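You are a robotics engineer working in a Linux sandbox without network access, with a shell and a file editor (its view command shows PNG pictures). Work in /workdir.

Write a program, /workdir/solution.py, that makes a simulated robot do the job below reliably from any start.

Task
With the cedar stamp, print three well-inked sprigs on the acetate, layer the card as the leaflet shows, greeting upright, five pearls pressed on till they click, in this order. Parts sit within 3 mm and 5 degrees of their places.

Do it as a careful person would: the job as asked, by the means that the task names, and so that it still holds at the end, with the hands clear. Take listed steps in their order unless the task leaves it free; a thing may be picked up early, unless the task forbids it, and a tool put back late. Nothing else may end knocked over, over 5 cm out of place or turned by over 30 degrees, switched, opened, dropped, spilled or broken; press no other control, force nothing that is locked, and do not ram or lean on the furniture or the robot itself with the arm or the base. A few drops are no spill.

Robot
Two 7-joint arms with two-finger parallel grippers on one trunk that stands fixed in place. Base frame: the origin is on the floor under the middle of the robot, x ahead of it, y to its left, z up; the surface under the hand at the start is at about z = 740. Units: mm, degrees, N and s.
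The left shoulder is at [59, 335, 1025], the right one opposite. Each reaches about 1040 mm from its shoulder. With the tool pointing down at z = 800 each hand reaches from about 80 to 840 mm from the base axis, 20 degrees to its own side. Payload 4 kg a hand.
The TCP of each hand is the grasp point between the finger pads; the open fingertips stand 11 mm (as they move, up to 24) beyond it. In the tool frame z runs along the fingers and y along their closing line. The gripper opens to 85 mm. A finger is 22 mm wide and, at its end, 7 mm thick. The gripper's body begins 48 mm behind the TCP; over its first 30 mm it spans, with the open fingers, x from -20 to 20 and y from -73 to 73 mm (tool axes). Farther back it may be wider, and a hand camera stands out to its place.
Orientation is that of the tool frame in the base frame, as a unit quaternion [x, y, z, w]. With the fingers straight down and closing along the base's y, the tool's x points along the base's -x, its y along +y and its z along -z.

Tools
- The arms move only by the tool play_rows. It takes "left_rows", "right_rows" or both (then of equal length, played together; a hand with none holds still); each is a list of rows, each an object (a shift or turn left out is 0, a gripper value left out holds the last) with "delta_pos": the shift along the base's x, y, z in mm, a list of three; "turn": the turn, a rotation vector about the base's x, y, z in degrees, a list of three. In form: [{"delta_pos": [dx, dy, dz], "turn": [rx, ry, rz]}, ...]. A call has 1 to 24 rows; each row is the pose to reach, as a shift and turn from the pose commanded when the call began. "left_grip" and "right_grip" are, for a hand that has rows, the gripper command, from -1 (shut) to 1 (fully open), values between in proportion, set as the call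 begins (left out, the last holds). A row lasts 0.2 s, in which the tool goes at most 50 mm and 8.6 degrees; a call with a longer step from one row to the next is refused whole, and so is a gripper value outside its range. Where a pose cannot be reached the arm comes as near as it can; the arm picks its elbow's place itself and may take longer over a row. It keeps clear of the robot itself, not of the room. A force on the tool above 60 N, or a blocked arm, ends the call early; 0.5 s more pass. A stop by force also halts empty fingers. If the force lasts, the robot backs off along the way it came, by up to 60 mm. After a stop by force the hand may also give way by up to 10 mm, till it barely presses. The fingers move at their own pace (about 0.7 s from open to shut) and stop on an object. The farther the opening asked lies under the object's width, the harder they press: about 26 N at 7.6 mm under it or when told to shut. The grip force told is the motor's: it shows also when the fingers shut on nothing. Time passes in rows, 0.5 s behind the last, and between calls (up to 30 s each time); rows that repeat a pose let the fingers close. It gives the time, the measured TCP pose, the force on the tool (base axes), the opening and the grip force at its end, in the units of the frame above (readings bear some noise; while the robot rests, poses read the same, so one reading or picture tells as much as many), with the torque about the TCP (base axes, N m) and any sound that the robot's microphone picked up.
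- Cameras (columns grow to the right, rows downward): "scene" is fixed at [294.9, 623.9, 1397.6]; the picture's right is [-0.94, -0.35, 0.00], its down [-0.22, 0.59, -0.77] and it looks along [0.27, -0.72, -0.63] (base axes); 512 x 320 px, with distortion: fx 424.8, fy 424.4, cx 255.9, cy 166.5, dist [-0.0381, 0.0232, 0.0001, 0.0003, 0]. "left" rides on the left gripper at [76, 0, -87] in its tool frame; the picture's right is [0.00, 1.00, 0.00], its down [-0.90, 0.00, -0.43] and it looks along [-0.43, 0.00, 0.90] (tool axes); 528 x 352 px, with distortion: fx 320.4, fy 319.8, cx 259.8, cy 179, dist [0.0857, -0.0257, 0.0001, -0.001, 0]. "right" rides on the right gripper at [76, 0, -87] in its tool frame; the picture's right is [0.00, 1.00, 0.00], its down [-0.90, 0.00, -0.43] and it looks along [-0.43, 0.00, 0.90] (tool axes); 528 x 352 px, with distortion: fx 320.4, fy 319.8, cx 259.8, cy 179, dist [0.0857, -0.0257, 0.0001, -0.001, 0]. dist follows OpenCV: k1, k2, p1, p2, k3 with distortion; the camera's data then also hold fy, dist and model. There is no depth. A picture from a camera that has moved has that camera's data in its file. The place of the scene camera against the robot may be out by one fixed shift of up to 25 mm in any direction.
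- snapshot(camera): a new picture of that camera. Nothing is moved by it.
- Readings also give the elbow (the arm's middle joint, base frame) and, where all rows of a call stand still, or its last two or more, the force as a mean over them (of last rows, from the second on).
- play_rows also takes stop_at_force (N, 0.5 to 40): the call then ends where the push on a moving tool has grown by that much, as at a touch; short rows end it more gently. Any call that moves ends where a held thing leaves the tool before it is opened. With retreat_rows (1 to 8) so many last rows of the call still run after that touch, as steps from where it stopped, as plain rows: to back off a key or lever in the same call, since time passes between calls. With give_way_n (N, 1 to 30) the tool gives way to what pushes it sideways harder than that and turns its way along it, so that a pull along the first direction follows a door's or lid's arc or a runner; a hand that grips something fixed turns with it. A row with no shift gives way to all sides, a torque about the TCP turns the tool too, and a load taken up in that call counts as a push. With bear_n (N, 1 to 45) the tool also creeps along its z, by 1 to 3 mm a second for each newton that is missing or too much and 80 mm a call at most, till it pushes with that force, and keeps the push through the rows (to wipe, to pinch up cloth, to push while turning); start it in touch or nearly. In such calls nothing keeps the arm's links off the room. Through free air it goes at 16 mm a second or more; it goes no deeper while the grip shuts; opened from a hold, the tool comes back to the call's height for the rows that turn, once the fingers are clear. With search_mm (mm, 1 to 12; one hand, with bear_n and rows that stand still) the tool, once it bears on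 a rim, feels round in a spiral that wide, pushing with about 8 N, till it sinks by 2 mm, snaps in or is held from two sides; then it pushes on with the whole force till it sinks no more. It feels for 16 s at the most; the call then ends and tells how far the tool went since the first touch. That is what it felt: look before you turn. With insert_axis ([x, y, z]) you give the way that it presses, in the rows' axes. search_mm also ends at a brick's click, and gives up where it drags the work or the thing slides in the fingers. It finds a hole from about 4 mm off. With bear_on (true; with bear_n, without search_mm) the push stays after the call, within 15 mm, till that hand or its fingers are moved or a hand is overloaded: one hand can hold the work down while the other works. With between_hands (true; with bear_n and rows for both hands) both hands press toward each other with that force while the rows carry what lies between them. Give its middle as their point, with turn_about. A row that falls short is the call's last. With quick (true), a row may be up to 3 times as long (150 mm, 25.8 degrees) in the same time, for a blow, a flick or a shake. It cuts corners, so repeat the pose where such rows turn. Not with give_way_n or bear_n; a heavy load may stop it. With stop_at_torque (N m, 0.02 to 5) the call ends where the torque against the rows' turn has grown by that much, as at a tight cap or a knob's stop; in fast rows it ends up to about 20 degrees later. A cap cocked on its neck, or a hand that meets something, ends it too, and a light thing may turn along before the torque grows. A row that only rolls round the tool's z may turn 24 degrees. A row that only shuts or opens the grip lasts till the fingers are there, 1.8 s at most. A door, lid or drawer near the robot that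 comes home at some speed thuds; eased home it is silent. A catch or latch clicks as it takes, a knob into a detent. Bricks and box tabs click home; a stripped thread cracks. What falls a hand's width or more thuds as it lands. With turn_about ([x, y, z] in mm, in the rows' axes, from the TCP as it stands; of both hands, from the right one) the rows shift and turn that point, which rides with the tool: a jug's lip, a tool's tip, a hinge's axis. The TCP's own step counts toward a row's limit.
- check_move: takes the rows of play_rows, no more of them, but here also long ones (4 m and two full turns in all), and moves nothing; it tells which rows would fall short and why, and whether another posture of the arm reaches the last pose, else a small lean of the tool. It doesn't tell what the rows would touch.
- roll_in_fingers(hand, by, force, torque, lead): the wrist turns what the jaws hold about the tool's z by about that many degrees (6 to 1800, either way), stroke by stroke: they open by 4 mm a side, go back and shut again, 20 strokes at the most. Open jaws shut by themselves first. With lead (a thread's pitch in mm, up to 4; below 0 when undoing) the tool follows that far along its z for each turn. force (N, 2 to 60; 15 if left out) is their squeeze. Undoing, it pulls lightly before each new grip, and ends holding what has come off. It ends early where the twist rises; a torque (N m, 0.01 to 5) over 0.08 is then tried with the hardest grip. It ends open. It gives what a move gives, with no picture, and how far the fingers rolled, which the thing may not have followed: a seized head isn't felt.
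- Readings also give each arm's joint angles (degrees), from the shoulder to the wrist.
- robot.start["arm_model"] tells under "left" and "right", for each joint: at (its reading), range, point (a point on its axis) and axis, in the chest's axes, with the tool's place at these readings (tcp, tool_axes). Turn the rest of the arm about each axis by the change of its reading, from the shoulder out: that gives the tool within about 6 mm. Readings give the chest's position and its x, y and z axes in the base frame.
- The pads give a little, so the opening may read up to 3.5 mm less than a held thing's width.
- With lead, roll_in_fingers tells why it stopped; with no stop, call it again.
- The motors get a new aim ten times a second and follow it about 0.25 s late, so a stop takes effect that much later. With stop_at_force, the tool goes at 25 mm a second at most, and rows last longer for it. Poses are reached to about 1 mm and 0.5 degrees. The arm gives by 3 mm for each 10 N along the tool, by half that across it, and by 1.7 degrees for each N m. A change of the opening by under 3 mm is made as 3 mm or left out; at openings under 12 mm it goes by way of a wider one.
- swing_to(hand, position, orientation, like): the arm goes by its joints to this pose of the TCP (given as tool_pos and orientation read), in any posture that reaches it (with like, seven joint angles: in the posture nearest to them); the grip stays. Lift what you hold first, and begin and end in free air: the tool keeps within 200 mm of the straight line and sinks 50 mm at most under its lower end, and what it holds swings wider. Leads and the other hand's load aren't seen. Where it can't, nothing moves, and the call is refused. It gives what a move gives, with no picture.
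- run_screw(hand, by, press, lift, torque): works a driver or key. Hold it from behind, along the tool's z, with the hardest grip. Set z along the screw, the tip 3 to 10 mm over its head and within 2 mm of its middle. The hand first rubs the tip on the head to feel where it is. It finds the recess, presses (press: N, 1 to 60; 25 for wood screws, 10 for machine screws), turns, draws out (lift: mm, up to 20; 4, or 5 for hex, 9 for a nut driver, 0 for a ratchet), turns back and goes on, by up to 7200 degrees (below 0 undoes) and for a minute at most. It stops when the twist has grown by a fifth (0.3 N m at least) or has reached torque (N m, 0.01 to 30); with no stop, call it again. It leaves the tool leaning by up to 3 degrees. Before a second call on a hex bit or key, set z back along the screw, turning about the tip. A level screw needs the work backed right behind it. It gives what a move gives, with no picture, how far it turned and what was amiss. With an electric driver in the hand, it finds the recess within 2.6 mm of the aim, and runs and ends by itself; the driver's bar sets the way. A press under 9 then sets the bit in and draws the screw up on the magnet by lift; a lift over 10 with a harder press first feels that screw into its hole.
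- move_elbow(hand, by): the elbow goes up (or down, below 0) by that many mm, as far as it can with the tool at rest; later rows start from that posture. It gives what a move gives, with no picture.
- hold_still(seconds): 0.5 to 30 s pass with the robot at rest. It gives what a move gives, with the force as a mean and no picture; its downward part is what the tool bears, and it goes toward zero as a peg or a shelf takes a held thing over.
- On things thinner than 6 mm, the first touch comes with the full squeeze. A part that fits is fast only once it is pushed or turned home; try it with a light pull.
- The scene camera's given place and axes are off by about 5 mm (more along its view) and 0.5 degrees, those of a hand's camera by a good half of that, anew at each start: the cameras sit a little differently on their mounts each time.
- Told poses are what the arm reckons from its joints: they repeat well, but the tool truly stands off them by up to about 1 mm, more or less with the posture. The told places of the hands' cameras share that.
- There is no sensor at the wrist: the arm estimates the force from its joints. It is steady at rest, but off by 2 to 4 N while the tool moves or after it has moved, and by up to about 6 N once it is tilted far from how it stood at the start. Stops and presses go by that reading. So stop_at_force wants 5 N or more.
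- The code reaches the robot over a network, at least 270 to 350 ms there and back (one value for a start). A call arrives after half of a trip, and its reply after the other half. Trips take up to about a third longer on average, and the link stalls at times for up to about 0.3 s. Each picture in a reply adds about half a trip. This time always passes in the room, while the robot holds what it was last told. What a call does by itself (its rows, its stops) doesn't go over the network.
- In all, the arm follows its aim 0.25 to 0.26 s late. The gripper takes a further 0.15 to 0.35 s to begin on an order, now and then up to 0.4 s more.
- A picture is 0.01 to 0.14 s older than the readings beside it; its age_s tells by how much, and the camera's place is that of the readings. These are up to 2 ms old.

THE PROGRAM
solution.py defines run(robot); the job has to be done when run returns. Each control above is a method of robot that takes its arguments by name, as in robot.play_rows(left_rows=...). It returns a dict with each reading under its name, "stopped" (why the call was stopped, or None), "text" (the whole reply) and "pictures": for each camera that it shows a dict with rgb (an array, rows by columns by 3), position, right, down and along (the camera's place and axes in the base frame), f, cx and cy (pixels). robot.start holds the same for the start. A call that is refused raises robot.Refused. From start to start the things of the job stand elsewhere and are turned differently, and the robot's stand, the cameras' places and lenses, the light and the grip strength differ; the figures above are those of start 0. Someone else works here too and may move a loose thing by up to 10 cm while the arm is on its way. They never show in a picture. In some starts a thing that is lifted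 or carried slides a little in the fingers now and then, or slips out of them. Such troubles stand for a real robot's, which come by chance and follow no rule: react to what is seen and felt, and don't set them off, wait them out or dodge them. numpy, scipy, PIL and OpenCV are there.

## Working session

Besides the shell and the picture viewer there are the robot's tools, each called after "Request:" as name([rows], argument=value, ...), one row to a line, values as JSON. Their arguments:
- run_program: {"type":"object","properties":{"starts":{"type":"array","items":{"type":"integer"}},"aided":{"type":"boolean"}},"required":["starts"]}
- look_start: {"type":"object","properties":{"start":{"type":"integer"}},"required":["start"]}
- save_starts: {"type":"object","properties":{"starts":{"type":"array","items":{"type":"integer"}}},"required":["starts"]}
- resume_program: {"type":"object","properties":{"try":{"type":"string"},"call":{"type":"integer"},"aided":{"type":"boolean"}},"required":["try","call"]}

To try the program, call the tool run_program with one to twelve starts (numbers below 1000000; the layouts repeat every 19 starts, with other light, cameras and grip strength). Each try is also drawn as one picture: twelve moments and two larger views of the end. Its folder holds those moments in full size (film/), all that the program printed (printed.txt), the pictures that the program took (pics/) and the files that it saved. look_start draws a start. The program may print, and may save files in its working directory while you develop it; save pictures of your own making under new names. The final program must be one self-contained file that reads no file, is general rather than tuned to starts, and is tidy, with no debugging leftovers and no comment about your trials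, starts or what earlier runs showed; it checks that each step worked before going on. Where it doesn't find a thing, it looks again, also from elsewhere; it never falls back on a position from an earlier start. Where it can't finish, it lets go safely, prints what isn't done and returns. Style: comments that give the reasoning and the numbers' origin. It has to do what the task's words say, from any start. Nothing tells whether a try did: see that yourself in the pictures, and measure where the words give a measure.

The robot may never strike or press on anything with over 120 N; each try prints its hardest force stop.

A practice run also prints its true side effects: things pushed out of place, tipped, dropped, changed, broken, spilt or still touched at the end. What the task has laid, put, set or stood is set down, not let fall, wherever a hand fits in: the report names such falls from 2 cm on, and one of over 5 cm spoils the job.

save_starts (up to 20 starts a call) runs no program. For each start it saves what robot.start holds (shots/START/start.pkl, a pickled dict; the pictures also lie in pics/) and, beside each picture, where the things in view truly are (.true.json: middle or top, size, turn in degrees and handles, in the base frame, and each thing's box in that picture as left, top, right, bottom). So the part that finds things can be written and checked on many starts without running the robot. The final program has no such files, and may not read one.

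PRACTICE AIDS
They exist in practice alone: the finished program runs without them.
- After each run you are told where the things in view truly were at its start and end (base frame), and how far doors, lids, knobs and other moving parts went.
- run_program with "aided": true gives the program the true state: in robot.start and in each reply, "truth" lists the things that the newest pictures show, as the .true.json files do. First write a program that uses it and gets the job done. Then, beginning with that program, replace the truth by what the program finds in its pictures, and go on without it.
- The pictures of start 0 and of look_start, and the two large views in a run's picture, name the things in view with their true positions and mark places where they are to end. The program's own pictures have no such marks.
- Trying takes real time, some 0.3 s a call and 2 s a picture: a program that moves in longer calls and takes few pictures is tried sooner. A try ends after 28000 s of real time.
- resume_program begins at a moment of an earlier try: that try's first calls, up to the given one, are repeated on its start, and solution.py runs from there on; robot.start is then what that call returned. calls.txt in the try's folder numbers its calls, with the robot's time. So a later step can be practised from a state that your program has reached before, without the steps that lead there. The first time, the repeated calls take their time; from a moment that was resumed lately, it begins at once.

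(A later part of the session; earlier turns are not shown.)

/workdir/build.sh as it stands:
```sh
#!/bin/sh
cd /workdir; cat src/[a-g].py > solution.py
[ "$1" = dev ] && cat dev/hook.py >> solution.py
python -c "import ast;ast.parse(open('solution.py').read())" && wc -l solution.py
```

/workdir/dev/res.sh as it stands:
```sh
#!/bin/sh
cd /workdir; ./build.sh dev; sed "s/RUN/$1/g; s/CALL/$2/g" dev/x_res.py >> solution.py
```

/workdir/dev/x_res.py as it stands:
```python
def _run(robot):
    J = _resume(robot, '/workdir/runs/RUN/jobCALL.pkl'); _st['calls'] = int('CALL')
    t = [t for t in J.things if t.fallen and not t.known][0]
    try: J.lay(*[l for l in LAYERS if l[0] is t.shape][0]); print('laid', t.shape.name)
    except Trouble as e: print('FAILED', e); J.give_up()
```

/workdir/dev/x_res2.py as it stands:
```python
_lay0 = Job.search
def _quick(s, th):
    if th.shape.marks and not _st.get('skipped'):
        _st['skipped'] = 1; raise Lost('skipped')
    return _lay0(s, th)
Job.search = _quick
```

Request:
resume_program(try="045_start43", call=255, aided=true)

```text
start 43: the program ran to its end; ended at 630 s after 57 calls; force stops 0; side effects: none; picture: runs/047_start43/film.png
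truly, at the start (base frame, mm): cedar stamp middle [670.0, 315.0, 758.0], turned -90.0 degrees; framed acetate window middle [540.0, 260.0, 750.0], turned -90.0 degrees; red ribbon band middle [660.0, -140.0, 757.0], turned -90.0 degrees; green spacer band middle [738.0, -140.0, 757.0], turned -90.0 degrees; gold card frame middle [540.0, -140.0, 757.0], turned -90.0 degrees; cream greeting band middle [495.0, 60.0, 757.0], turned -90.0 degrees; white holly band middle [742.0, 60.0, 761.0], turned -90.0 degrees; large red pearl middle [740.0, 190.0, 754.0], turned -90.0 degrees; large red pearl middle [675.0, 190.0, 754.0], turned -90.0 degrees; large red pearl middle [740.0, 248.0, 754.0], turned -90.0 degrees; large red pearl middle [675.0, 248.0, 754.0], turned -90.0 degrees; large red pearl middle [740.0, 306.0, 754.0], turned -90.0 degrees; green ink pad middle [565.0, 440.0, 748.0], turned -90.0 degrees; music paper card back middle [620.0, 60.0, 764.0], turned -90.0 degrees; card project board middle [620.0, 60.0, 755.0], turned -90.0 degrees; red napkin middle [564.0, -395.0, 757.0], its own corners [[630.0, -298.0, 745.0], [587.0, -364.0, 740.0], [487.0, -490.0, 741.0], [609.0, -383.0, 778.0]], 28% lying open
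truly, at the end (base frame, mm): cedar stamp middle [671.0, 314.0, 758.0], turned -89.0 degrees; framed acetate window middle [620.0, 59.0, 760.0], turned -90.0 degrees; red ribbon band middle [574.0, 59.0, 753.0], turned -90.0 degrees; green spacer band middle [673.0, 59.0, 753.0], turned -90.0 degrees; gold card frame middle [620.0, 59.0, 767.0], turned -90.0 degrees; cream greeting band middle [495.0, 60.0, 757.0], turned -90.0 degrees; white holly band middle [677.0, 59.0, 775.0], turned -90.0 degrees; large red pearl middle [740.0, 190.0, 754.0], turned -90.0 degrees; large red pearl middle [675.0, 190.0, 754.0], turned -90.0 degrees; large red pearl middle [740.0, 248.0, 754.0], turned -90.0 degrees; large red pearl middle [675.0, 248.0, 754.0], turned -90.0 degrees; large red pearl middle [740.0, 306.0, 754.0], turned -90.0 degrees; card project board middle [620.0, 60.0, 755.0], turned -90.0 degrees; music paper card back middle [620.0, 60.0, 764.0], turned -90.0 degrees; card leaflet middle [923.0, 112.0, 873.0], turned -89.0 degrees; green ink pad middle [565.0, 440.0, 748.0], turned -90.0 degrees
laid holly band
```

```bash
cd /workdir && cut -c1-170 runs/047_start43/dev.log | grep -v "look [0-9]" | head -40; dev/res.sh 045_start46 0396; cat dev/x_res2.py >> solution.py
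```

```text
[256 t492]   . l 1  [675.8, 64.4, 845.5] F [-0.1, -0.3, 0.9] w 40.0 0.0 J7 -90.0 
[257 t497]   . l 22 {'left_grip': 1.0} [626.7, 59.3, 917.1] F [3.1, 0.3, -0.1] w 85.2 0.2 J7 46.6 
[258 t498]   . l 3 {'left_grip': 1.0} [620.0, 59.1, 925.4] F [2.4, 1.7, 1.4] w 85.2 0.1 J7 65.5 
[259 t498] spot holly band True [698.99  56.84 759.5    2.7   53.25   2.83] m0.53 s1.00 TRUE [700.0, 60.0, 758.0] y0.0 t43 z[746.0, 771.0]
[259 t498] search SEARCHED holly band
[260 t512]   . l 22 {'left_grip': -0.3301443243945875} [687.9, 56.5, 838.4] F [-0.3, 0.4, 1.7] w 28.0 0.0 J7 -82.1 
[261 t514]   . l 3 {'left_grip': -0.3301443243945875} [697.0, 56.1, 826.2] F [-0.5, 0.2, 2.4] w 28.0 0.1 J7 -103.1 
[262 t514] spot holly band True [699.49  61.04 758.47  -1.2   53.93  -1.33] m0.82 s1.00 TRUE [700.0, 60.0, 758.0] y0.0 t43 z[746.0, 771.0]
[263 t520]   . l 3 {'left_grip': -1.0} [704.7, 143.7, 826.2] F [0.6, -0.5, 1.1] w 0.0 16.1 J7 -90.7 
[264 t521]   . l 1 {'left_grip': -1.0} [705.6, 144.0, 806.0] F [0.3, -1.3, -0.1] w 0.0 16.6 J7 -90.5 
[265 t526]   . l 21 {'stop_at_force': 6} [705.3, 143.5, 775.3] F [0.3, 1.9, 3.9] w 0.0 16.5 J7 -90.0 
[266 t531]   . l 22 {'stop_at_force': 12} [704.0, 79.2, 775.6] F [-0.1, 2.7, 2.0] w 0.0 17.0 J7 -97.3 
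[267 t534]   . l 9 {'stop_at_force': 12} [702.9, 54.3, 776.6] F [0.6, 1.1, 2.4] w 0.0 16.7 J7 -101.2 
[268 t536]   . l 4  [703.0, 53.3, 831.6] F [-0.8, 1.0, 2.1] w 0.0 16.9 J7 -102.7 
[268 t536] push_clear PUSH True 30.0 [697.71 -23.94 760.2   -1.2   53.93  -1.33]
[269 t538]   . l 1  [703.3, 54.0, 844.0] F [-0.3, -1.9, 2.7] w 0.0 16.3 J7 -103.1 
[270 t543]   . l 22  [470.9, 379.9, 987.9] F [0.7, -0.6, 1.5] w 0.0 16.8 J7 84.6 
[271 t544]   . l 2  [449.7, 409.7, 999.7] F [2.8, 0.5, 1.7] w 0.0 16.8 J7 102.5 
[272 t548]   . r 14 {'right_grip': -0.3301443243945875} [695.5, -37.2, 828.9] F [-1.1, -1.5, 1.7] w 28.0 0.1 J7 73.7 
[273 t548] spot holly band True [706.72  13.09 752.32   1.66   8.68   0.63] m1.00 s0.68 TRUE [707.0, 13.0, 754.0] y2.0 t10 z[746.0, 762.0]
[274 t552]   . r 4 {'right_grip': -0.17647058823529416} [710.7, -31.5, 825.8] F [-0.6, -0.6, 0.9] w 35.2 0.1 J7 84.1 
[275 t552] spot holly band True [706.59  13.86 752.67   1.65  10.65   0.62] m1.00 s1.00 TRUE [707.0, 13.0, 754.0] y2.0 t10 z[746.0, 762.0]
[276 t555]   . r 1  [711.0, -31.5, 845.0] F [-0.4, -1.4, 1.6] w 35.2 0.0 J7 82.8 
[277 t558]   . r 11  [449.0, -409.4, 1000.3] F [-1.6, 0.0, 1.5] w 35.2 0.0 J7 105.3 
[278 t563]   . l 22 {'left_grip': -1.0} [677.4, 134.4, 847.7] F [0.6, 0.0, 0.1] w 0.0 16.6 J7 -73.0 
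[279 t565]   . l 3 {'left_grip': -1.0} [708.2, 96.5, 825.1] F [-2.0, 0.6, 1.6] w 0.0 17.0 J7 -99.5 
[280 t566]   . l 1 {'left_grip': -1.0} [708.1, 95.9, 801.2] F [-1.7, 0.9, 0.9] w 0.0 16.4 J7 -98.9 
[281 t571]   . l 21 {'stop_at_force': 6} [708.3, 96.6, 770.7] F [-1.6, 0.3, 4.0] w 0.0 17.0 J7 -97.8 
[282 t576]   . l 21 {'stop_at_force': 12} [710.7, 42.3, 771.3] F [-2.0, 6.0, 3.3] w 0.0 11.9 J7 -107.1 
[283 t578]   . l 4  [710.0, 36.6, 826.2] F [-0.6, -0.7, -0.5] w 0.0 16.9 J7 -108.8 
[283 t578] push_clear PUSH True 16.3 [708.18 -41.11 749.9    1.65   0.     0.  ]
[284 t580]   . l 1  [709.8, 37.0, 844.0] F [0.2, 1.5, 2.1] w 0.0 17.0 J7 -109.1 
[285 t586]   . l 22  [481.1, 364.1, 982.4] F [0.5, -0.6, 1.7] w 0.0 16.4 J7 76.3 
[286 t587]   . l 3  [449.5, 410.7, 999.9] F [0.8, -1.4, 1.4] w 0.0 16.5 J7 103.1 
[287 t591]   . r 14 {'right_grip': -0.17647058823529416} [709.1, -55.6, 824.8] F [-1.4, -2.4, 0.8] w 35.2 0.0 J7 77.8 
[288 t592]   . r 1 {'right_grip': -0.17647058823529416} [709.3, -54.7, 824.8] F [-0.3, -1.9, 1.1] w 35.2 0.1 J7 78.2 
[289 t592] spot holly band True [710.74 -31.43 750.07   1.26  -0.72  -0.02] m1.00 s1.00 TRUE [711.0, -33.0, 752.0] y1.0 t0 z[746.0, 758.0]
[290 t598]   . r 22 {'right_grip': -0.17647058823529416} [710.2, -46.8, 824.1] F [0.2, -1.3, 2.1] w 35.2 0.0 J7 -71.8 
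[291 t600]   . r 3 {'right_grip': -0.17647058823529416} [711.4, -46.0, 823.5] F [-0.7, -1.3, 0.8] w 35.2 0.0 J7 -94.0 
[292 t600] spot holly band True [710.77 -32.05 750.42   1.2   -0.6    0.34] m1.00 s1.00 TRUE [711.0, -33.0, 752.0] y1.0 t0 z[746.0, 758.0]
1838 solution.py
```

Request:
resume_program(try="045_start46", call=396, aided=true)

```text
start 46: the program ran to its end; ended at 1031 s after 51 calls; force stops 0; side effects: none; picture: runs/048_start46/film.png
truly, at the start (base frame, mm): cedar stamp middle [670.0, 265.0, 758.0], turned -90.0 degrees; framed acetate window middle [540.0, 210.0, 750.0], turned -90.0 degrees; red ribbon band middle [660.0, -190.0, 757.0], turned -90.0 degrees; green spacer band middle [738.0, -190.0, 757.0], turned -90.0 degrees; gold card frame middle [540.0, -190.0, 757.0], turned -90.0 degrees; cream greeting band middle [495.0, 10.0, 757.0], turned -90.0 degrees; white holly band middle [742.0, 10.0, 761.0], turned -90.0 degrees; large red pearl middle [740.0, 140.0, 754.0], turned -90.0 degrees; large red pearl middle [675.0, 140.0, 754.0], turned -90.0 degrees; large red pearl middle [740.0, 198.0, 754.0], turned -90.0 degrees; large red pearl middle [675.0, 198.0, 754.0], turned -90.0 degrees; large red pearl middle [693.0, 395.0, 748.0], turned 14.0 degrees; green ink pad middle [565.0, 390.0, 748.0], turned -90.0 degrees; music paper card back middle [620.0, 10.0, 764.0], turned -90.0 degrees; card project board middle [620.0, 10.0, 755.0], turned -90.0 degrees
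truly, at the end (base frame, mm): cedar stamp middle [671.0, 264.0, 758.0], turned -89.0 degrees; framed acetate window middle [621.0, 11.0, 760.0], turned -90.0 degrees; red ribbon band middle [575.0, 11.0, 753.0], turned -90.0 degrees; green spacer band middle [674.0, 10.0, 753.0], turned -90.0 degrees; gold card frame middle [621.0, 10.0, 767.0], turned -90.0 degrees; cream greeting band middle [565.0, 10.0, 771.0], turned -90.0 degrees; white holly band middle [677.0, 10.0, 775.0], turned -90.0 degrees; large red pearl middle [740.0, 140.0, 754.0], turned -90.0 degrees; large red pearl middle [675.0, 140.0, 754.0], turned -90.0 degrees; large red pearl middle [740.0, 198.0, 754.0], turned -90.0 degrees; large red pearl middle [675.0, 198.0, 754.0], turned -90.0 degrees; large red pearl middle [693.0, 395.0, 748.0], turned 14.0 degrees; music paper card back middle [621.0, 10.0, 764.0], turned -90.0 degrees; card project board middle [620.0, 10.0, 755.0], turned -90.0 degrees; green ink pad middle [565.0, 390.0, 748.0], turned -90.0 degrees; card leaflet middle [912.0, -37.0, 873.0], turned -90.0 degrees
laid greeting band
```

```bash
cd /workdir && rm -rf src_v044 && cp -r src src_v049 && ./build.sh dev
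```

```text
1838 solution.py
```

Request:
run_program(starts=[48,49,50,51,52,53,54,55,56,57,58,59], aided=true)

```text
start 48: the program ran to its end; ended at 816 s after 415 calls; force stops 0; side effects: none; picture: runs/049_start48/film.png
truly, at the start (base frame, mm): cedar stamp middle [670.0, 215.0, 758.0], turned -90.0 degrees; framed acetate window middle [540.0, 160.0, 750.0], turned -90.0 degrees; red ribbon band middle [660.0, -240.0, 757.0], turned -90.0 degrees; green spacer band middle [738.0, -240.0, 757.0], turned -90.0 degrees; gold card frame middle [540.0, -240.0, 757.0], turned -90.0 degrees; cream greeting band middle [495.0, -40.0, 757.0], turned -90.0 degrees; white holly band middle [742.0, -40.0, 761.0], turned -90.0 degrees; large red pearl middle [740.0, 90.0, 754.0], turned -90.0 degrees; large red pearl middle [675.0, 90.0, 754.0], turned -90.0 degrees; large red pearl middle [740.0, 148.0, 754.0], turned -90.0 degrees; large red pearl middle [675.0, 148.0, 754.0], turned -90.0 degrees; large red pearl middle [740.0, 206.0, 754.0], turned -90.0 degrees; green ink pad middle [565.0, 340.0, 748.0], turned -90.0 degrees; music paper card back middle [620.0, -40.0, 764.0], turned -90.0 degrees; card project board middle [620.0, -40.0, 755.0], turned -90.0 degrees
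truly, at the end (base frame, mm): framed acetate window middle [621.0, -42.0, 760.0], turned -90.0 degrees; red ribbon band middle [575.0, -41.0, 753.0], turned -90.0 degrees; green spacer band middle [673.0, -42.0, 753.0], turned -90.0 degrees; gold card frame middle [621.0, -41.0, 767.0], turned -90.0 degrees; cream greeting band middle [565.0, -41.0, 771.0], turned -90.0 degrees; white holly band middle [677.0, -41.0, 775.0], turned -90.0 degrees; large red pearl middle [565.0, 15.0, 782.0], turned -116.0 degrees; large red pearl middle [677.0, -97.0, 782.0], turned 15.0 degrees; large red pearl middle [565.0, -97.0, 782.0], turned -29.0 degrees; large red pearl middle [677.0, -41.0, 781.0], turned 69.0 degrees; large red pearl middle [677.0, 15.0, 782.0], turned -90.0 degrees; music paper card back middle [621.0, -41.0, 764.0], turned -90.0 degrees; card project board middle [620.0, -40.0, 755.0], turned -90.0 degrees; green ink pad middle [563.0, 340.0, 748.0], turned -90.0 degrees; card leaflet middle [925.0, -135.0, 873.0], turned -88.0 degrees
done: the sprigs
done: the green band
done: the red band
done: the acetate window
done: the gold frame
done: the holly band
done: the greeting band
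done: the pearls

start 49: the program ran to its end; ended at 813 s after 440 calls; force stops 0; side effects: none; picture: runs/049_start49/film.png
truly, at the start (base frame, mm): cedar stamp middle [670.0, 265.0, 758.0], turned -90.0 degrees; framed acetate window middle [540.0, 210.0, 750.0], turned -90.0 degrees; red ribbon band middle [660.0, -190.0, 757.0], turned -90.0 degrees; green spacer band middle [738.0, -190.0, 757.0], turned -90.0 degrees; gold card frame middle [540.0, -190.0, 757.0], turned -90.0 degrees; cream greeting band middle [495.0, 10.0, 757.0], turned -90.0 degrees; white holly band middle [742.0, 10.0, 761.0], turned -90.0 degrees; large red pearl middle [740.0, 140.0, 754.0], turned -90.0 degrees; large red pearl middle [675.0, 140.0, 754.0], turned -90.0 degrees; large red pearl middle [740.0, 198.0, 754.0], turned -90.0 degrees; large red pearl middle [675.0, 198.0, 754.0], turned -90.0 degrees; large red pearl middle [740.0, 256.0, 754.0], turned -90.0 degrees; green ink pad middle [565.0, 390.0, 748.0], turned -90.0 degrees; music paper card back middle [620.0, 10.0, 764.0], turned -90.0 degrees; card project board middle [620.0, 10.0, 755.0], turned -90.0 degrees; red napkin middle [564.0, -445.0, 757.0], its own corners [[629.0, -348.0, 745.0], [587.0, -414.0, 740.0], [487.0, -540.0, 741.0], [609.0, -433.0, 778.0]], 28% lying open
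truly, at the end (base frame, mm): cedar stamp middle [670.0, 264.0, 758.0], turned -90.0 degrees; framed acetate window middle [620.0, 10.0, 760.0], turned -90.0 degrees; red ribbon band middle [574.0, 9.0, 753.0], turned -89.0 degrees; green spacer band middle [674.0, 10.0, 753.0], turned -90.0 degrees; gold card frame middle [620.0, 10.0, 767.0], turned -90.0 degrees; cream greeting band middle [565.0, 10.0, 771.0], turned -90.0 degrees; white holly band middle [678.0, 10.0, 775.0], turned -90.0 degrees; large red pearl middle [565.0, 65.0, 782.0], turned -117.0 degrees; large red pearl middle [678.0, 10.0, 781.0], turned 150.0 degrees; large red pearl middle [565.0, -47.0, 782.0], turned 56.0 degrees; large red pearl middle [677.0, -46.0, 782.0], turned 120.0 degrees; large red pearl middle [677.0, 66.0, 782.0], turned 30.0 degrees; music paper card back middle [621.0, 10.0, 764.0], turned -90.0 degrees; card project board middle [620.0, 10.0, 755.0], turned -90.0 degrees; green ink pad middle [562.0, 391.0, 748.0], turned -90.0 degrees; card leaflet middle [914.0, 71.0, 873.0], turned -89.0 degrees
done: the sprigs
done: the green band
done: the red band
done: the acetate window
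done: the gold frame
done: the holly band
done: the greeting band
done: the pearls

start 50: the program ran to its end; ended at 840 s after 441 calls; force stops 0; side effects: none; picture: runs/049_start50/film.png
truly, at the start (base frame, mm): cedar stamp middle [670.0, 265.0, 758.0], turned -90.0 degrees; framed acetate window middle [540.0, 210.0, 750.0], turned -90.0 degrees; red ribbon band middle [660.0, -190.0, 757.0], turned -90.0 degrees; green spacer band middle [738.0, -190.0, 757.0], turned -90.0 degrees; gold card frame middle [540.0, -190.0, 757.0], turned -90.0 degrees; cream greeting band middle [495.0, 10.0, 757.0], turned -90.0 degrees; white holly band middle [690.0, -90.0, 752.0], turned -1.0 degrees; large red pearl middle [740.0, 140.0, 754.0], turned -90.0 degrees; large red pearl middle [675.0, 140.0, 754.0], turned -90.0 degrees; large red pearl middle [740.0, 198.0, 754.0], turned -90.0 degrees; large red pearl middle [806.0, 350.0, 748.0], turned 162.0 degrees; large red pearl middle [740.0, 256.0, 754.0], turned -90.0 degrees; green ink pad middle [565.0, 390.0, 748.0], turned -90.0 degrees; music paper card back middle [620.0, 10.0, 764.0], turned -90.0 degrees; card project board middle [620.0, 10.0, 755.0], turned -90.0 degrees
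truly, at the end (base frame, mm): cedar stamp middle [671.0, 264.0, 758.0], turned -90.0 degrees; framed acetate window middle [622.0, 9.0, 760.0], turned -90.0 degrees; red ribbon band middle [574.0, 9.0, 753.0], turned -90.0 degrees; green spacer band middle [674.0, 9.0, 753.0], turned -90.0 degrees; gold card frame middle [621.0, 9.0, 767.0], turned -90.0 degrees; cream greeting band middle [566.0, 9.0, 771.0], turned -90.0 degrees; white holly band middle [678.0, 8.0, 775.0], turned 90.0 degrees; large red pearl middle [565.0, -47.0, 782.0], turned -25.0 degrees; large red pearl middle [677.0, -47.0, 782.0], turned -135.0 degrees; large red pearl middle [677.0, 65.0, 782.0], turned -75.0 degrees; large red pearl middle [565.0, 65.0, 782.0], turned 102.0 degrees; large red pearl middle [678.0, 8.0, 781.0], turned -121.0 degrees; music paper card back middle [621.0, 9.0, 764.0], turned -90.0 degrees; card project board middle [620.0, 10.0, 755.0], turned -90.0 degrees; green ink pad middle [563.0, 391.0, 748.0], turned -90.0 degrees; card leaflet middle [921.0, -49.0, 873.0], turned -93.0 degrees
done: the sprigs
done: the green band
done: the red band
done: the acetate window
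done: the gold frame
done: the holly band
done: the greeting band
done: the pearls

start 51: the program ran to its end; ended at 830 s after 436 calls; force stops 0; side effects: none; picture: runs/049_start51/film.png
truly, at the start (base frame, mm): cedar stamp middle [670.0, 215.0, 758.0], turned -90.0 degrees; framed acetate window middle [540.0, 160.0, 750.0], turned -90.0 degrees; red ribbon band middle [660.0, -240.0, 757.0], turned -90.0 degrees; green spacer band middle [738.0, -240.0, 757.0], turned -90.0 degrees; gold card frame middle [540.0, -240.0, 757.0], turned -90.0 degrees; cream greeting band middle [495.0, -40.0, 757.0], turned -90.0 degrees; white holly band middle [742.0, -40.0, 761.0], turned -90.0 degrees; large red pearl middle [740.0, 90.0, 754.0], turned -90.0 degrees; large red pearl middle [675.0, 90.0, 754.0], turned -90.0 degrees; large red pearl middle [740.0, 148.0, 754.0], turned -90.0 degrees; large red pearl middle [675.0, 148.0, 754.0], turned -90.0 degrees; large red pearl middle [703.0, 302.0, 748.0], turned 35.0 degrees; music paper card back middle [620.0, -40.0, 764.0], turned -90.0 degrees; card project board middle [620.0, -40.0, 755.0], turned -90.0 degrees; green ink pad middle [565.0, 340.0, 748.0], turned -90.0 degrees; red napkin middle [564.0, -495.0, 757.0], its own corners [[629.0, -398.0, 745.0], [587.0, -464.0, 740.0], [487.0, -590.0, 741.0], [609.0, -483.0, 778.0]], 28% lying open
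truly, at the end (base frame, mm): cedar stamp middle [671.0, 214.0, 758.0], turned -90.0 degrees; framed acetate window middle [622.0, -41.0, 760.0], turned -90.0 degrees; red ribbon band middle [575.0, -40.0, 753.0], turned -90.0 degrees; green spacer band middle [674.0, -42.0, 753.0], turned -90.0 degrees; gold card frame middle [621.0, -41.0, 767.0], turned -90.0 degrees; cream greeting band middle [566.0, -41.0, 771.0], turned -90.0 degrees; white holly band middle [678.0, -41.0, 775.0], turned -90.0 degrees; large red pearl middle [565.0, 15.0, 782.0], turned -135.0 degrees; large red pearl middle [677.0, -97.0, 782.0], turned -15.0 degrees; large red pearl middle [565.0, -97.0, 782.0], turned -24.0 degrees; large red pearl middle [678.0, -41.0, 781.0], turned 63.0 degrees; large red pearl middle [677.0, 15.0, 782.0], turned 161.0 degrees; music paper card back middle [621.0, -41.0, 764.0], turned -90.0 degrees; card project board middle [620.0, -40.0, 755.0], turned -90.0 degrees; green ink pad middle [566.0, 341.0, 748.0], turned -90.0 degrees; card leaflet middle [918.0, -32.0, 873.0], turned -92.0 degrees
done: the sprigs
done: the green band
done: the red band
done: the acetate window
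done: the gold frame
done: the holly band
done: the greeting band
done: the pearls

start 52: the program ran to its end; ended at 801 s after 428 calls; force stops 0; side effects: none; picture: runs/049_start52/film.png
truly, at the start (base frame, mm): cedar stamp middle [670.0, 315.0, 758.0], turned -90.0 degrees; framed acetate window middle [540.0, 260.0, 750.0], turned -90.0 degrees; red ribbon band middle [660.0, -140.0, 757.0], turned -90.0 degrees; green spacer band middle [738.0, -140.0, 757.0], turned -90.0 degrees; gold card frame middle [540.0, -140.0, 757.0], turned -90.0 degrees; cream greeting band middle [495.0, 60.0, 757.0], turned -90.0 degrees; white holly band middle [742.0, 60.0, 761.0], turned -90.0 degrees; large red pearl middle [740.0, 190.0, 754.0], turned -90.0 degrees; large red pearl middle [675.0, 190.0, 754.0], turned -90.0 degrees; large red pearl middle [740.0, 248.0, 754.0], turned -90.0 degrees; large red pearl middle [675.0, 248.0, 754.0], turned -90.0 degrees; large red pearl middle [740.0, 306.0, 754.0], turned -90.0 degrees; music paper card back middle [620.0, 60.0, 764.0], turned -90.0 degrees; card project board middle [620.0, 60.0, 755.0], turned -90.0 degrees; green ink pad middle [565.0, 440.0, 748.0], turned -90.0 degrees; red napkin middle [564.0, -395.0, 757.0], its own corners [[630.0, -297.0, 745.0], [587.0, -364.0, 740.0], [488.0, -490.0, 741.0], [609.0, -383.0, 778.0]], 28% lying open
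truly, at the end (base frame, mm): cedar stamp middle [671.0, 315.0, 758.0], turned -90.0 degrees; framed acetate window middle [622.0, 59.0, 760.0], turned -90.0 degrees; red ribbon band middle [574.0, 59.0, 753.0], turned -90.0 degrees; green spacer band middle [674.0, 59.0, 753.0], turned -90.0 degrees; gold card frame middle [621.0, 58.0, 767.0], turned -90.0 degrees; cream greeting band middle [566.0, 58.0, 771.0], turned -90.0 degrees; white holly band middle [678.0, 59.0, 775.0], turned -90.0 degrees; large red pearl middle [565.0, 115.0, 782.0], turned 0.0 degrees; large red pearl middle [677.0, 3.0, 782.0], turned 35.0 degrees; large red pearl middle [565.0, 3.0, 782.0], turned -75.0 degrees; large red pearl middle [678.0, 59.0, 781.0], turned -149.0 degrees; large red pearl middle [677.0, 115.0, 782.0], turned 105.0 degrees; music paper card back middle [621.0, 59.0, 764.0], turned -90.0 degrees; card project board middle [620.0, 60.0, 755.0], turned -90.0 degrees; green ink pad middle [563.0, 440.0, 748.0], turned -91.0 degrees; card leaflet middle [918.0, 75.0, 873.0], turned -91.0 degrees
done: the sprigs
done: the green band
done: the red band
done: the acetate window
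done: the gold frame
done: the holly band
done: the greeting band
done: the pearls

start 53: the program ran to its end; ended at 895 s after 489 calls; force stops 0; side effects: none; picture: runs/049_start53/film.png
truly, at the start (base frame, mm): cedar stamp middle [670.0, 215.0, 758.0], turned -90.0 degrees; framed acetate window middle [540.0, 160.0, 750.0], turned -90.0 degrees; red ribbon band middle [660.0, -240.0, 757.0], turned -90.0 degrees; green spacer band middle [738.0, -240.0, 757.0], turned -90.0 degrees; gold card frame middle [540.0, -240.0, 757.0], turned -90.0 degrees; cream greeting band middle [495.0, -40.0, 757.0], turned -90.0 degrees; white holly band middle [730.0, -2.0, 761.0], turned -98.0 degrees; large red pearl middle [740.0, 90.0, 754.0], turned -90.0 degrees; large red pearl middle [675.0, 90.0, 754.0], turned -90.0 degrees; large red pearl middle [740.0, 148.0, 754.0], turned -90.0 degrees; large red pearl middle [675.0, 148.0, 754.0], turned -90.0 degrees; large red pearl middle [740.0, 206.0, 754.0], turned -90.0 degrees; music paper card back middle [620.0, -40.0, 764.0], turned -90.0 degrees; card project board middle [620.0, -40.0, 755.0], turned -90.0 degrees; green ink pad middle [565.0, 340.0, 748.0], turned -90.0 degrees; card leaflet middle [918.0, -17.0, 873.0], turned -89.0 degrees
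truly, at the end (base frame, mm): cedar stamp middle [671.0, 214.0, 758.0], turned -90.0 degrees; framed acetate window middle [622.0, -41.0, 760.0], turned -90.0 degrees; red ribbon band middle [575.0, -41.0, 753.0], turned -89.0 degrees; green spacer band middle [673.0, -41.0, 753.0], turned -90.0 degrees; gold card frame middle [620.0, -41.0, 767.0], turned -90.0 degrees; cream greeting band middle [566.0, -41.0, 771.0], turned -90.0 degrees; white holly band middle [677.0, -41.0, 775.0], turned -90.0 degrees; large red pearl middle [565.0, 15.0, 782.0], turned -118.0 degrees; large red pearl middle [677.0, -97.0, 782.0], turned 154.0 degrees; large red pearl middle [565.0, -97.0, 782.0], turned -28.0 degrees; large red pearl middle [677.0, -41.0, 781.0], turned 65.0 degrees; large red pearl middle [677.0, 15.0, 782.0], turned -73.0 degrees; music paper card back middle [621.0, -41.0, 764.0], turned -90.0 degrees; card project board middle [620.0, -40.0, 755.0], turned -90.0 degrees; green ink pad middle [565.0, 340.0, 748.0], turned -91.0 degrees; card leaflet middle [918.0, -17.0, 873.0], turned -89.0 degrees
done: the sprigs
done: the green band
done: the red band
done: the acetate window
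done: the gold frame
done: the holly band
done: the greeting band
the pearl slipped out of the fingers
done: the pearls

start 54: the program ran to its end; ended at 880 s after 472 calls; force stops 0; side effects: none; picture: runs/049_start54/film.png
truly, at the start (base frame, mm): cedar stamp middle [670.0, 215.0, 758.0], turned -90.0 degrees; framed acetate window middle [540.0, 160.0, 750.0], turned -90.0 degrees; red ribbon band middle [660.0, -240.0, 757.0], turned -90.0 degrees; green spacer band middle [738.0, -240.0, 757.0], turned -90.0 degrees; gold card frame middle [540.0, -240.0, 757.0], turned -90.0 degrees; cream greeting band middle [495.0, -40.0, 757.0], turned -90.0 degrees; white holly band middle [742.0, -40.0, 761.0], turned -90.0 degrees; large red pearl middle [740.0, 90.0, 754.0], turned -90.0 degrees; large red pearl middle [675.0, 90.0, 754.0], turned -90.0 degrees; large red pearl middle [740.0, 148.0, 754.0], turned -90.0 degrees; large red pearl middle [675.0, 148.0, 754.0], turned -90.0 degrees; large red pearl middle [740.0, 206.0, 754.0], turned -90.0 degrees; green ink pad middle [565.0, 340.0, 748.0], turned -90.0 degrees; music paper card back middle [620.0, -40.0, 764.0], turned -90.0 degrees; card project board middle [620.0, -40.0, 755.0], turned -90.0 degrees
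truly, at the end (base frame, mm): cedar stamp middle [671.0, 214.0, 758.0], turned -90.0 degrees; framed acetate window middle [621.0, -40.0, 760.0], turned -90.0 degrees; red ribbon band middle [575.0, -41.0, 753.0], turned -90.0 degrees; green spacer band middle [674.0, -40.0, 753.0], turned -90.0 degrees; gold card frame middle [621.0, -40.0, 767.0], turned -90.0 degrees; cream greeting band middle [565.0, -41.0, 771.0], turned -90.0 degrees; white holly band middle [678.0, -41.0, 775.0], turned -90.0 degrees; large red pearl middle [565.0, 16.0, 782.0], turned -114.0 degrees; large red pearl middle [677.0, -96.0, 782.0], turned 6.0 degrees; large red pearl middle [565.0, -96.0, 782.0], turned -30.0 degrees; large red pearl middle [678.0, -41.0, 781.0], turned 60.0 degrees; large red pearl middle [677.0, 16.0, 782.0], turned -74.0 degrees; music paper card back middle [621.0, -40.0, 764.0], turned -90.0 degrees; card project board middle [620.0, -40.0, 755.0], turned -90.0 degrees; green ink pad middle [566.0, 340.0, 748.0], turned -90.0 degrees; card leaflet middle [920.0, -54.0, 873.0], turned -90.0 degrees
done: the sprigs
done: the green band
done: the red band
done: the acetate window
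done: the gold frame
done: the holly band
done: the greeting band
done: the pearls

start 55: the program ran to its end; ended at 805 s after 431 calls; force stops 0; side effects: none; picture: runs/049_start55/film.png
truly, at the start (base frame, mm): cedar stamp middle [670.0, 165.0, 758.0], turned -90.0 degrees; framed acetate window middle [540.0, 110.0, 750.0], turned -90.0 degrees; red ribbon band middle [660.0, -290.0, 757.0], turned -90.0 degrees; green spacer band middle [738.0, -290.0, 757.0], turned -90.0 degrees; gold card frame middle [540.0, -290.0, 757.0], turned -90.0 degrees; cream greeting band middle [495.0, -90.0, 757.0], turned -90.0 degrees; white holly band middle [742.0, -90.0, 761.0], turned -90.0 degrees; large red pearl middle [740.0, 40.0, 754.0], turned -90.0 degrees; large red pearl middle [675.0, 40.0, 754.0], turned -90.0 degrees; large red pearl middle [740.0, 98.0, 754.0], turned -90.0 degrees; large red pearl middle [675.0, 98.0, 754.0], turned -90.0 degrees; large red pearl middle [699.0, 289.0, 748.0], turned -104.0 degrees; green ink pad middle [565.0, 290.0, 748.0], turned -90.0 degrees; music paper card back middle [620.0, -90.0, 764.0], turned -90.0 degrees; card project board middle [620.0, -90.0, 755.0], turned -90.0 degrees
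truly, at the end (base frame, mm): cedar stamp middle [746.0, 173.0, 758.0], turned -97.0 degrees; framed acetate window middle [621.0, -90.0, 760.0], turned -89.0 degrees; red ribbon band middle [574.0, -90.0, 753.0], turned -89.0 degrees; green spacer band middle [673.0, -90.0, 753.0], turned -89.0 degrees; gold card frame middle [620.0, -90.0, 767.0], turned -89.0 degrees; cream greeting band middle [565.0, -91.0, 771.0], turned -89.0 degrees; white holly band middle [676.0, -90.0, 775.0], turned -89.0 degrees; large red pearl middle [564.0, -35.0, 782.0], turned -105.0 degrees; large red pearl middle [677.0, -146.0, 782.0], turned 16.0 degrees; large red pearl middle [565.0, -147.0, 782.0], turned -45.0 degrees; large red pearl middle [676.0, -90.0, 781.0], turned 1.0 degrees; large red pearl middle [676.0, -34.0, 782.0], turned 32.0 degrees; music paper card back middle [621.0, -90.0, 764.0], turned -89.0 degrees; card project board middle [620.0, -90.0, 755.0], turned -90.0 degrees; green ink pad middle [566.0, 292.0, 748.0], turned -91.0 degrees; card leaflet middle [931.0, -142.0, 873.0], turned -90.0 degrees
done: the sprigs
done: the green band
done: the red band
done: the acetate window
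done: the gold frame
done: the holly band
done: the greeting band
done: the pearls

start 56: the program ran to its end; ended at 827 s after 450 calls; force stops 0; side effects: none; picture: runs/049_start56/film.png
truly, at the start (base frame, mm): cedar stamp middle [670.0, 315.0, 758.0], turned -90.0 degrees; framed acetate window middle [540.0, 260.0, 750.0], turned -90.0 degrees; red ribbon band middle [660.0, -140.0, 757.0], turned -90.0 degrees; green spacer band middle [738.0, -140.0, 757.0], turned -90.0 degrees; gold card frame middle [540.0, -140.0, 757.0], turned -90.0 degrees; cream greeting band middle [495.0, 60.0, 757.0], turned -90.0 degrees; white holly band middle [742.0, 60.0, 761.0], turned -90.0 degrees; large red pearl middle [740.0, 190.0, 754.0], turned -90.0 degrees; large red pearl middle [675.0, 190.0, 754.0], turned -90.0 degrees; large red pearl middle [740.0, 248.0, 754.0], turned -90.0 degrees; large red pearl middle [675.0, 248.0, 754.0], turned -90.0 degrees; large red pearl middle [740.0, 306.0, 754.0], turned -90.0 degrees; green ink pad middle [565.0, 440.0, 748.0], turned -90.0 degrees; music paper card back middle [620.0, 60.0, 764.0], turned -90.0 degrees; card project board middle [620.0, 60.0, 755.0], turned -90.0 degrees
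truly, at the end (base frame, mm): cedar stamp middle [670.0, 314.0, 758.0], turned -90.0 degrees; framed acetate window middle [621.0, 58.0, 760.0], turned -90.0 degrees; red ribbon band middle [575.0, 60.0, 753.0], turned -90.0 degrees; green spacer band middle [674.0, 59.0, 753.0], turned -90.0 degrees; gold card frame middle [621.0, 59.0, 767.0], turned -90.0 degrees; cream greeting band middle [566.0, 59.0, 771.0], turned -90.0 degrees; white holly band middle [678.0, 59.0, 775.0], turned -90.0 degrees; large red pearl middle [565.0, 115.0, 782.0], turned -118.0 degrees; large red pearl middle [677.0, 3.0, 782.0], turned 150.0 degrees; large red pearl middle [565.0, 3.0, 782.0], turned 90.0 degrees; large red pearl middle [678.0, 59.0, 781.0], turned 97.0 degrees; large red pearl middle [677.0, 115.0, 782.0], turned 106.0 degrees; music paper card back middle [621.0, 59.0, 764.0], turned -90.0 degrees; card project board middle [620.0, 60.0, 755.0], turned -90.0 degrees; green ink pad middle [560.0, 438.0, 748.0], turned -91.0 degrees; card leaflet middle [929.0, 59.0, 873.0], turned -91.0 degrees
done: the sprigs
done: the green band
done: the red band
done: the acetate window
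done: the gold frame
done: the holly band
done: the greeting band
done: the pearls

start 57: the program ran to its end; ended at 791 s after 428 calls; force stops 0; side effects: none; picture: runs/049_start57/film.png
truly, at the start (base frame, mm): cedar stamp middle [670.0, 165.0, 758.0], turned -90.0 degrees; framed acetate window middle [540.0, 110.0, 750.0], turned -90.0 degrees; red ribbon band middle [660.0, -290.0, 757.0], turned -90.0 degrees; green spacer band middle [738.0, -290.0, 757.0], turned -90.0 degrees; gold card frame middle [540.0, -290.0, 757.0], turned -90.0 degrees; cream greeting band middle [495.0, -90.0, 757.0], turned -90.0 degrees; white holly band middle [742.0, -90.0, 761.0], turned -90.0 degrees; large red pearl middle [740.0, 40.0, 754.0], turned -90.0 degrees; large red pearl middle [675.0, 40.0, 754.0], turned -90.0 degrees; large red pearl middle [740.0, 98.0, 754.0], turned -90.0 degrees; large red pearl middle [675.0, 98.0, 754.0], turned -90.0 degrees; large red pearl middle [720.0, 294.0, 748.0], turned 62.0 degrees; green ink pad middle [565.0, 290.0, 748.0], turned -90.0 degrees; music paper card back middle [620.0, -90.0, 764.0], turned -90.0 degrees; card project board middle [620.0, -90.0, 755.0], turned -90.0 degrees
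truly, at the end (base frame, mm): cedar stamp middle [671.0, 165.0, 758.0], turned -91.0 degrees; framed acetate window middle [621.0, -91.0, 760.0], turned -90.0 degrees; red ribbon band middle [574.0, -91.0, 753.0], turned -90.0 degrees; green spacer band middle [674.0, -91.0, 753.0], turned -90.0 degrees; gold card frame middle [620.0, -90.0, 767.0], turned -90.0 degrees; cream greeting band middle [565.0, -91.0, 771.0], turned -90.0 degrees; white holly band middle [677.0, -90.0, 775.0], turned -90.0 degrees; large red pearl middle [564.0, -35.0, 782.0], turned -105.0 degrees; large red pearl middle [677.0, -146.0, 782.0], turned -15.0 degrees; large red pearl middle [565.0, -147.0, 782.0], turned -45.0 degrees; large red pearl middle [677.0, -90.0, 781.0], turned 0.0 degrees; large red pearl middle [676.0, -34.0, 782.0], turned 138.0 degrees; music paper card back middle [621.0, -91.0, 764.0], turned -90.0 degrees; card project board middle [620.0, -90.0, 755.0], turned -90.0 degrees; green ink pad middle [562.0, 291.0, 748.0], turned -90.0 degrees; card leaflet middle [931.0, -132.0, 873.0], turned -90.0 degrees
done: the sprigs
done: the green band
done: the red band
done: the acetate window
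done: the gold frame
done: the holly band
done: the greeting band
done: the pearls

start 58: the program ran to its end; ended at 692 s after 378 calls; force stops 0; side effects: none; picture: runs/049_start58/film.png
truly, at the start (base frame, mm): cedar stamp middle [670.0, 165.0, 758.0], turned -90.0 degrees; framed acetate window middle [540.0, 110.0, 750.0], turned -90.0 degrees; red ribbon band middle [660.0, -290.0, 757.0], turned -90.0 degrees; green spacer band middle [738.0, -290.0, 757.0], turned -90.0 degrees; gold card frame middle [540.0, -290.0, 757.0], turned -90.0 degrees; cream greeting band middle [495.0, -90.0, 757.0], turned -90.0 degrees; white holly band middle [742.0, -90.0, 761.0], turned -90.0 degrees; large red pearl middle [740.0, 40.0, 754.0], turned -90.0 degrees; large red pearl middle [675.0, 40.0, 754.0], turned -90.0 degrees; large red pearl middle [740.0, 98.0, 754.0], turned -90.0 degrees; large red pearl middle [675.0, 98.0, 754.0], turned -90.0 degrees; large red pearl middle [699.0, 294.0, 748.0], turned -145.0 degrees; green ink pad middle [565.0, 290.0, 748.0], turned -90.0 degrees; music paper card back middle [620.0, -90.0, 764.0], turned -90.0 degrees; card project board middle [620.0, -90.0, 755.0], turned -90.0 degrees; red napkin middle [564.0, -545.0, 757.0], its own corners [[629.0, -448.0, 745.0], [587.0, -514.0, 740.0], [487.0, -640.0, 741.0], [609.0, -533.0, 778.0]], 28% lying open
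truly, at the end (base frame, mm): cedar stamp middle [681.0, 158.0, 758.0], turned -91.0 degrees; framed acetate window middle [570.0, 63.0, 750.0], turned -91.0 degrees; red ribbon band middle [582.0, -96.0, 753.0], turned -91.0 degrees; green spacer band middle [681.0, -98.0, 753.0], turned -91.0 degrees; gold card frame middle [545.0, -295.0, 757.0], turned -91.0 degrees; cream greeting band middle [502.0, -94.0, 757.0], turned -91.0 degrees; white holly band middle [749.0, -97.0, 761.0], turned -91.0 degrees; large red pearl middle [749.0, 33.0, 754.0], turned -91.0 degrees; large red pearl middle [684.0, 33.0, 754.0], turned -91.0 degrees; large red pearl middle [750.0, 91.0, 754.0], turned -91.0 degrees; large red pearl middle [685.0, 92.0, 754.0], turned -91.0 degrees; large red pearl middle [699.0, 294.0, 748.0], turned -145.0 degrees; red napkin middle [564.0, -545.0, 757.0], its own corners [[629.0, -448.0, 745.0], [587.0, -514.0, 740.0], [487.0, -640.0, 741.0], [609.0, -533.0, 778.0]], 28% lying open; green ink pad middle [566.0, 290.0, 748.0], turned -90.0 degrees; folded cream t-shirt middle [773.0, -543.0, 771.0], turned -89.0 degrees; folded cream t-shirt middle [766.0, -538.0, 750.0], turned -91.0 degrees
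done: the sprigs
done: the green band
done: the red band
the acetate window slipped out of the fingers
the acetate window slipped out of the fingers
the acetate window does not go down on its pegs; not done: the acetate window, the gold frame, the holly band, the greeting band, the pearls

start 59: the program ran to its end; ended at 889 s after 462 calls; force stops 0; side effects: none; picture: runs/049_start59/film.png
truly, at the start (base frame, mm): cedar stamp middle [670.0, 315.0, 758.0], turned -90.0 degrees; framed acetate window middle [540.0, 260.0, 750.0], turned -90.0 degrees; red ribbon band middle [660.0, -140.0, 757.0], turned -90.0 degrees; green spacer band middle [738.0, -140.0, 757.0], turned -90.0 degrees; gold card frame middle [540.0, -140.0, 757.0], turned -90.0 degrees; cream greeting band middle [495.0, 60.0, 757.0], turned -90.0 degrees; white holly band middle [717.0, 84.0, 757.0], turned -86.0 degrees; large red pearl middle [740.0, 190.0, 754.0], turned -90.0 degrees; large red pearl middle [675.0, 190.0, 754.0], turned -90.0 degrees; large red pearl middle [740.0, 248.0, 754.0], turned -90.0 degrees; large red pearl middle [675.0, 248.0, 754.0], turned -90.0 degrees; large red pearl middle [740.0, 306.0, 754.0], turned -90.0 degrees; green ink pad middle [565.0, 440.0, 748.0], turned -90.0 degrees; music paper card back middle [620.0, 60.0, 764.0], turned -90.0 degrees; card project board middle [620.0, 60.0, 755.0], turned -90.0 degrees; red napkin middle [564.0, -395.0, 757.0], its own corners [[630.0, -298.0, 745.0], [587.0, -364.0, 740.0], [487.0, -490.0, 741.0], [609.0, -383.0, 778.0]], 28% lying open
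truly, at the end (base frame, mm): cedar stamp middle [670.0, 314.0, 758.0], turned -90.0 degrees; framed acetate window middle [621.0, 58.0, 760.0], turned -90.0 degrees; red ribbon band middle [575.0, 58.0, 753.0], turned -90.0 degrees; green spacer band middle [673.0, 58.0, 753.0], turned -90.0 degrees; gold card frame middle [621.0, 58.0, 767.0], turned -90.0 degrees; cream greeting band middle [566.0, 58.0, 771.0], turned -90.0 degrees; white holly band middle [678.0, 58.0, 775.0], turned -90.0 degrees; large red pearl middle [565.0, 115.0, 782.0], turned 17.0 degrees; large red pearl middle [677.0, 3.0, 782.0], turned -91.0 degrees; large red pearl middle [565.0, 3.0, 782.0], turned -74.0 degrees; large red pearl middle [678.0, 58.0, 781.0], turned 135.0 degrees; large red pearl middle [677.0, 115.0, 782.0], turned 29.0 degrees; music paper card back middle [621.0, 59.0, 764.0], turned -90.0 degrees; card project board middle [621.0, 60.0, 755.0], turned -90.0 degrees; green ink pad middle [561.0, 441.0, 748.0], turned -91.0 degrees; card leaflet middle [914.0, 92.0, 873.0], turned -89.0 degrees
done: the sprigs
done: the green band
done: the red band
done: the acetate window
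done: the gold frame
done: the holly band
done: the greeting band
done: the pearls
```

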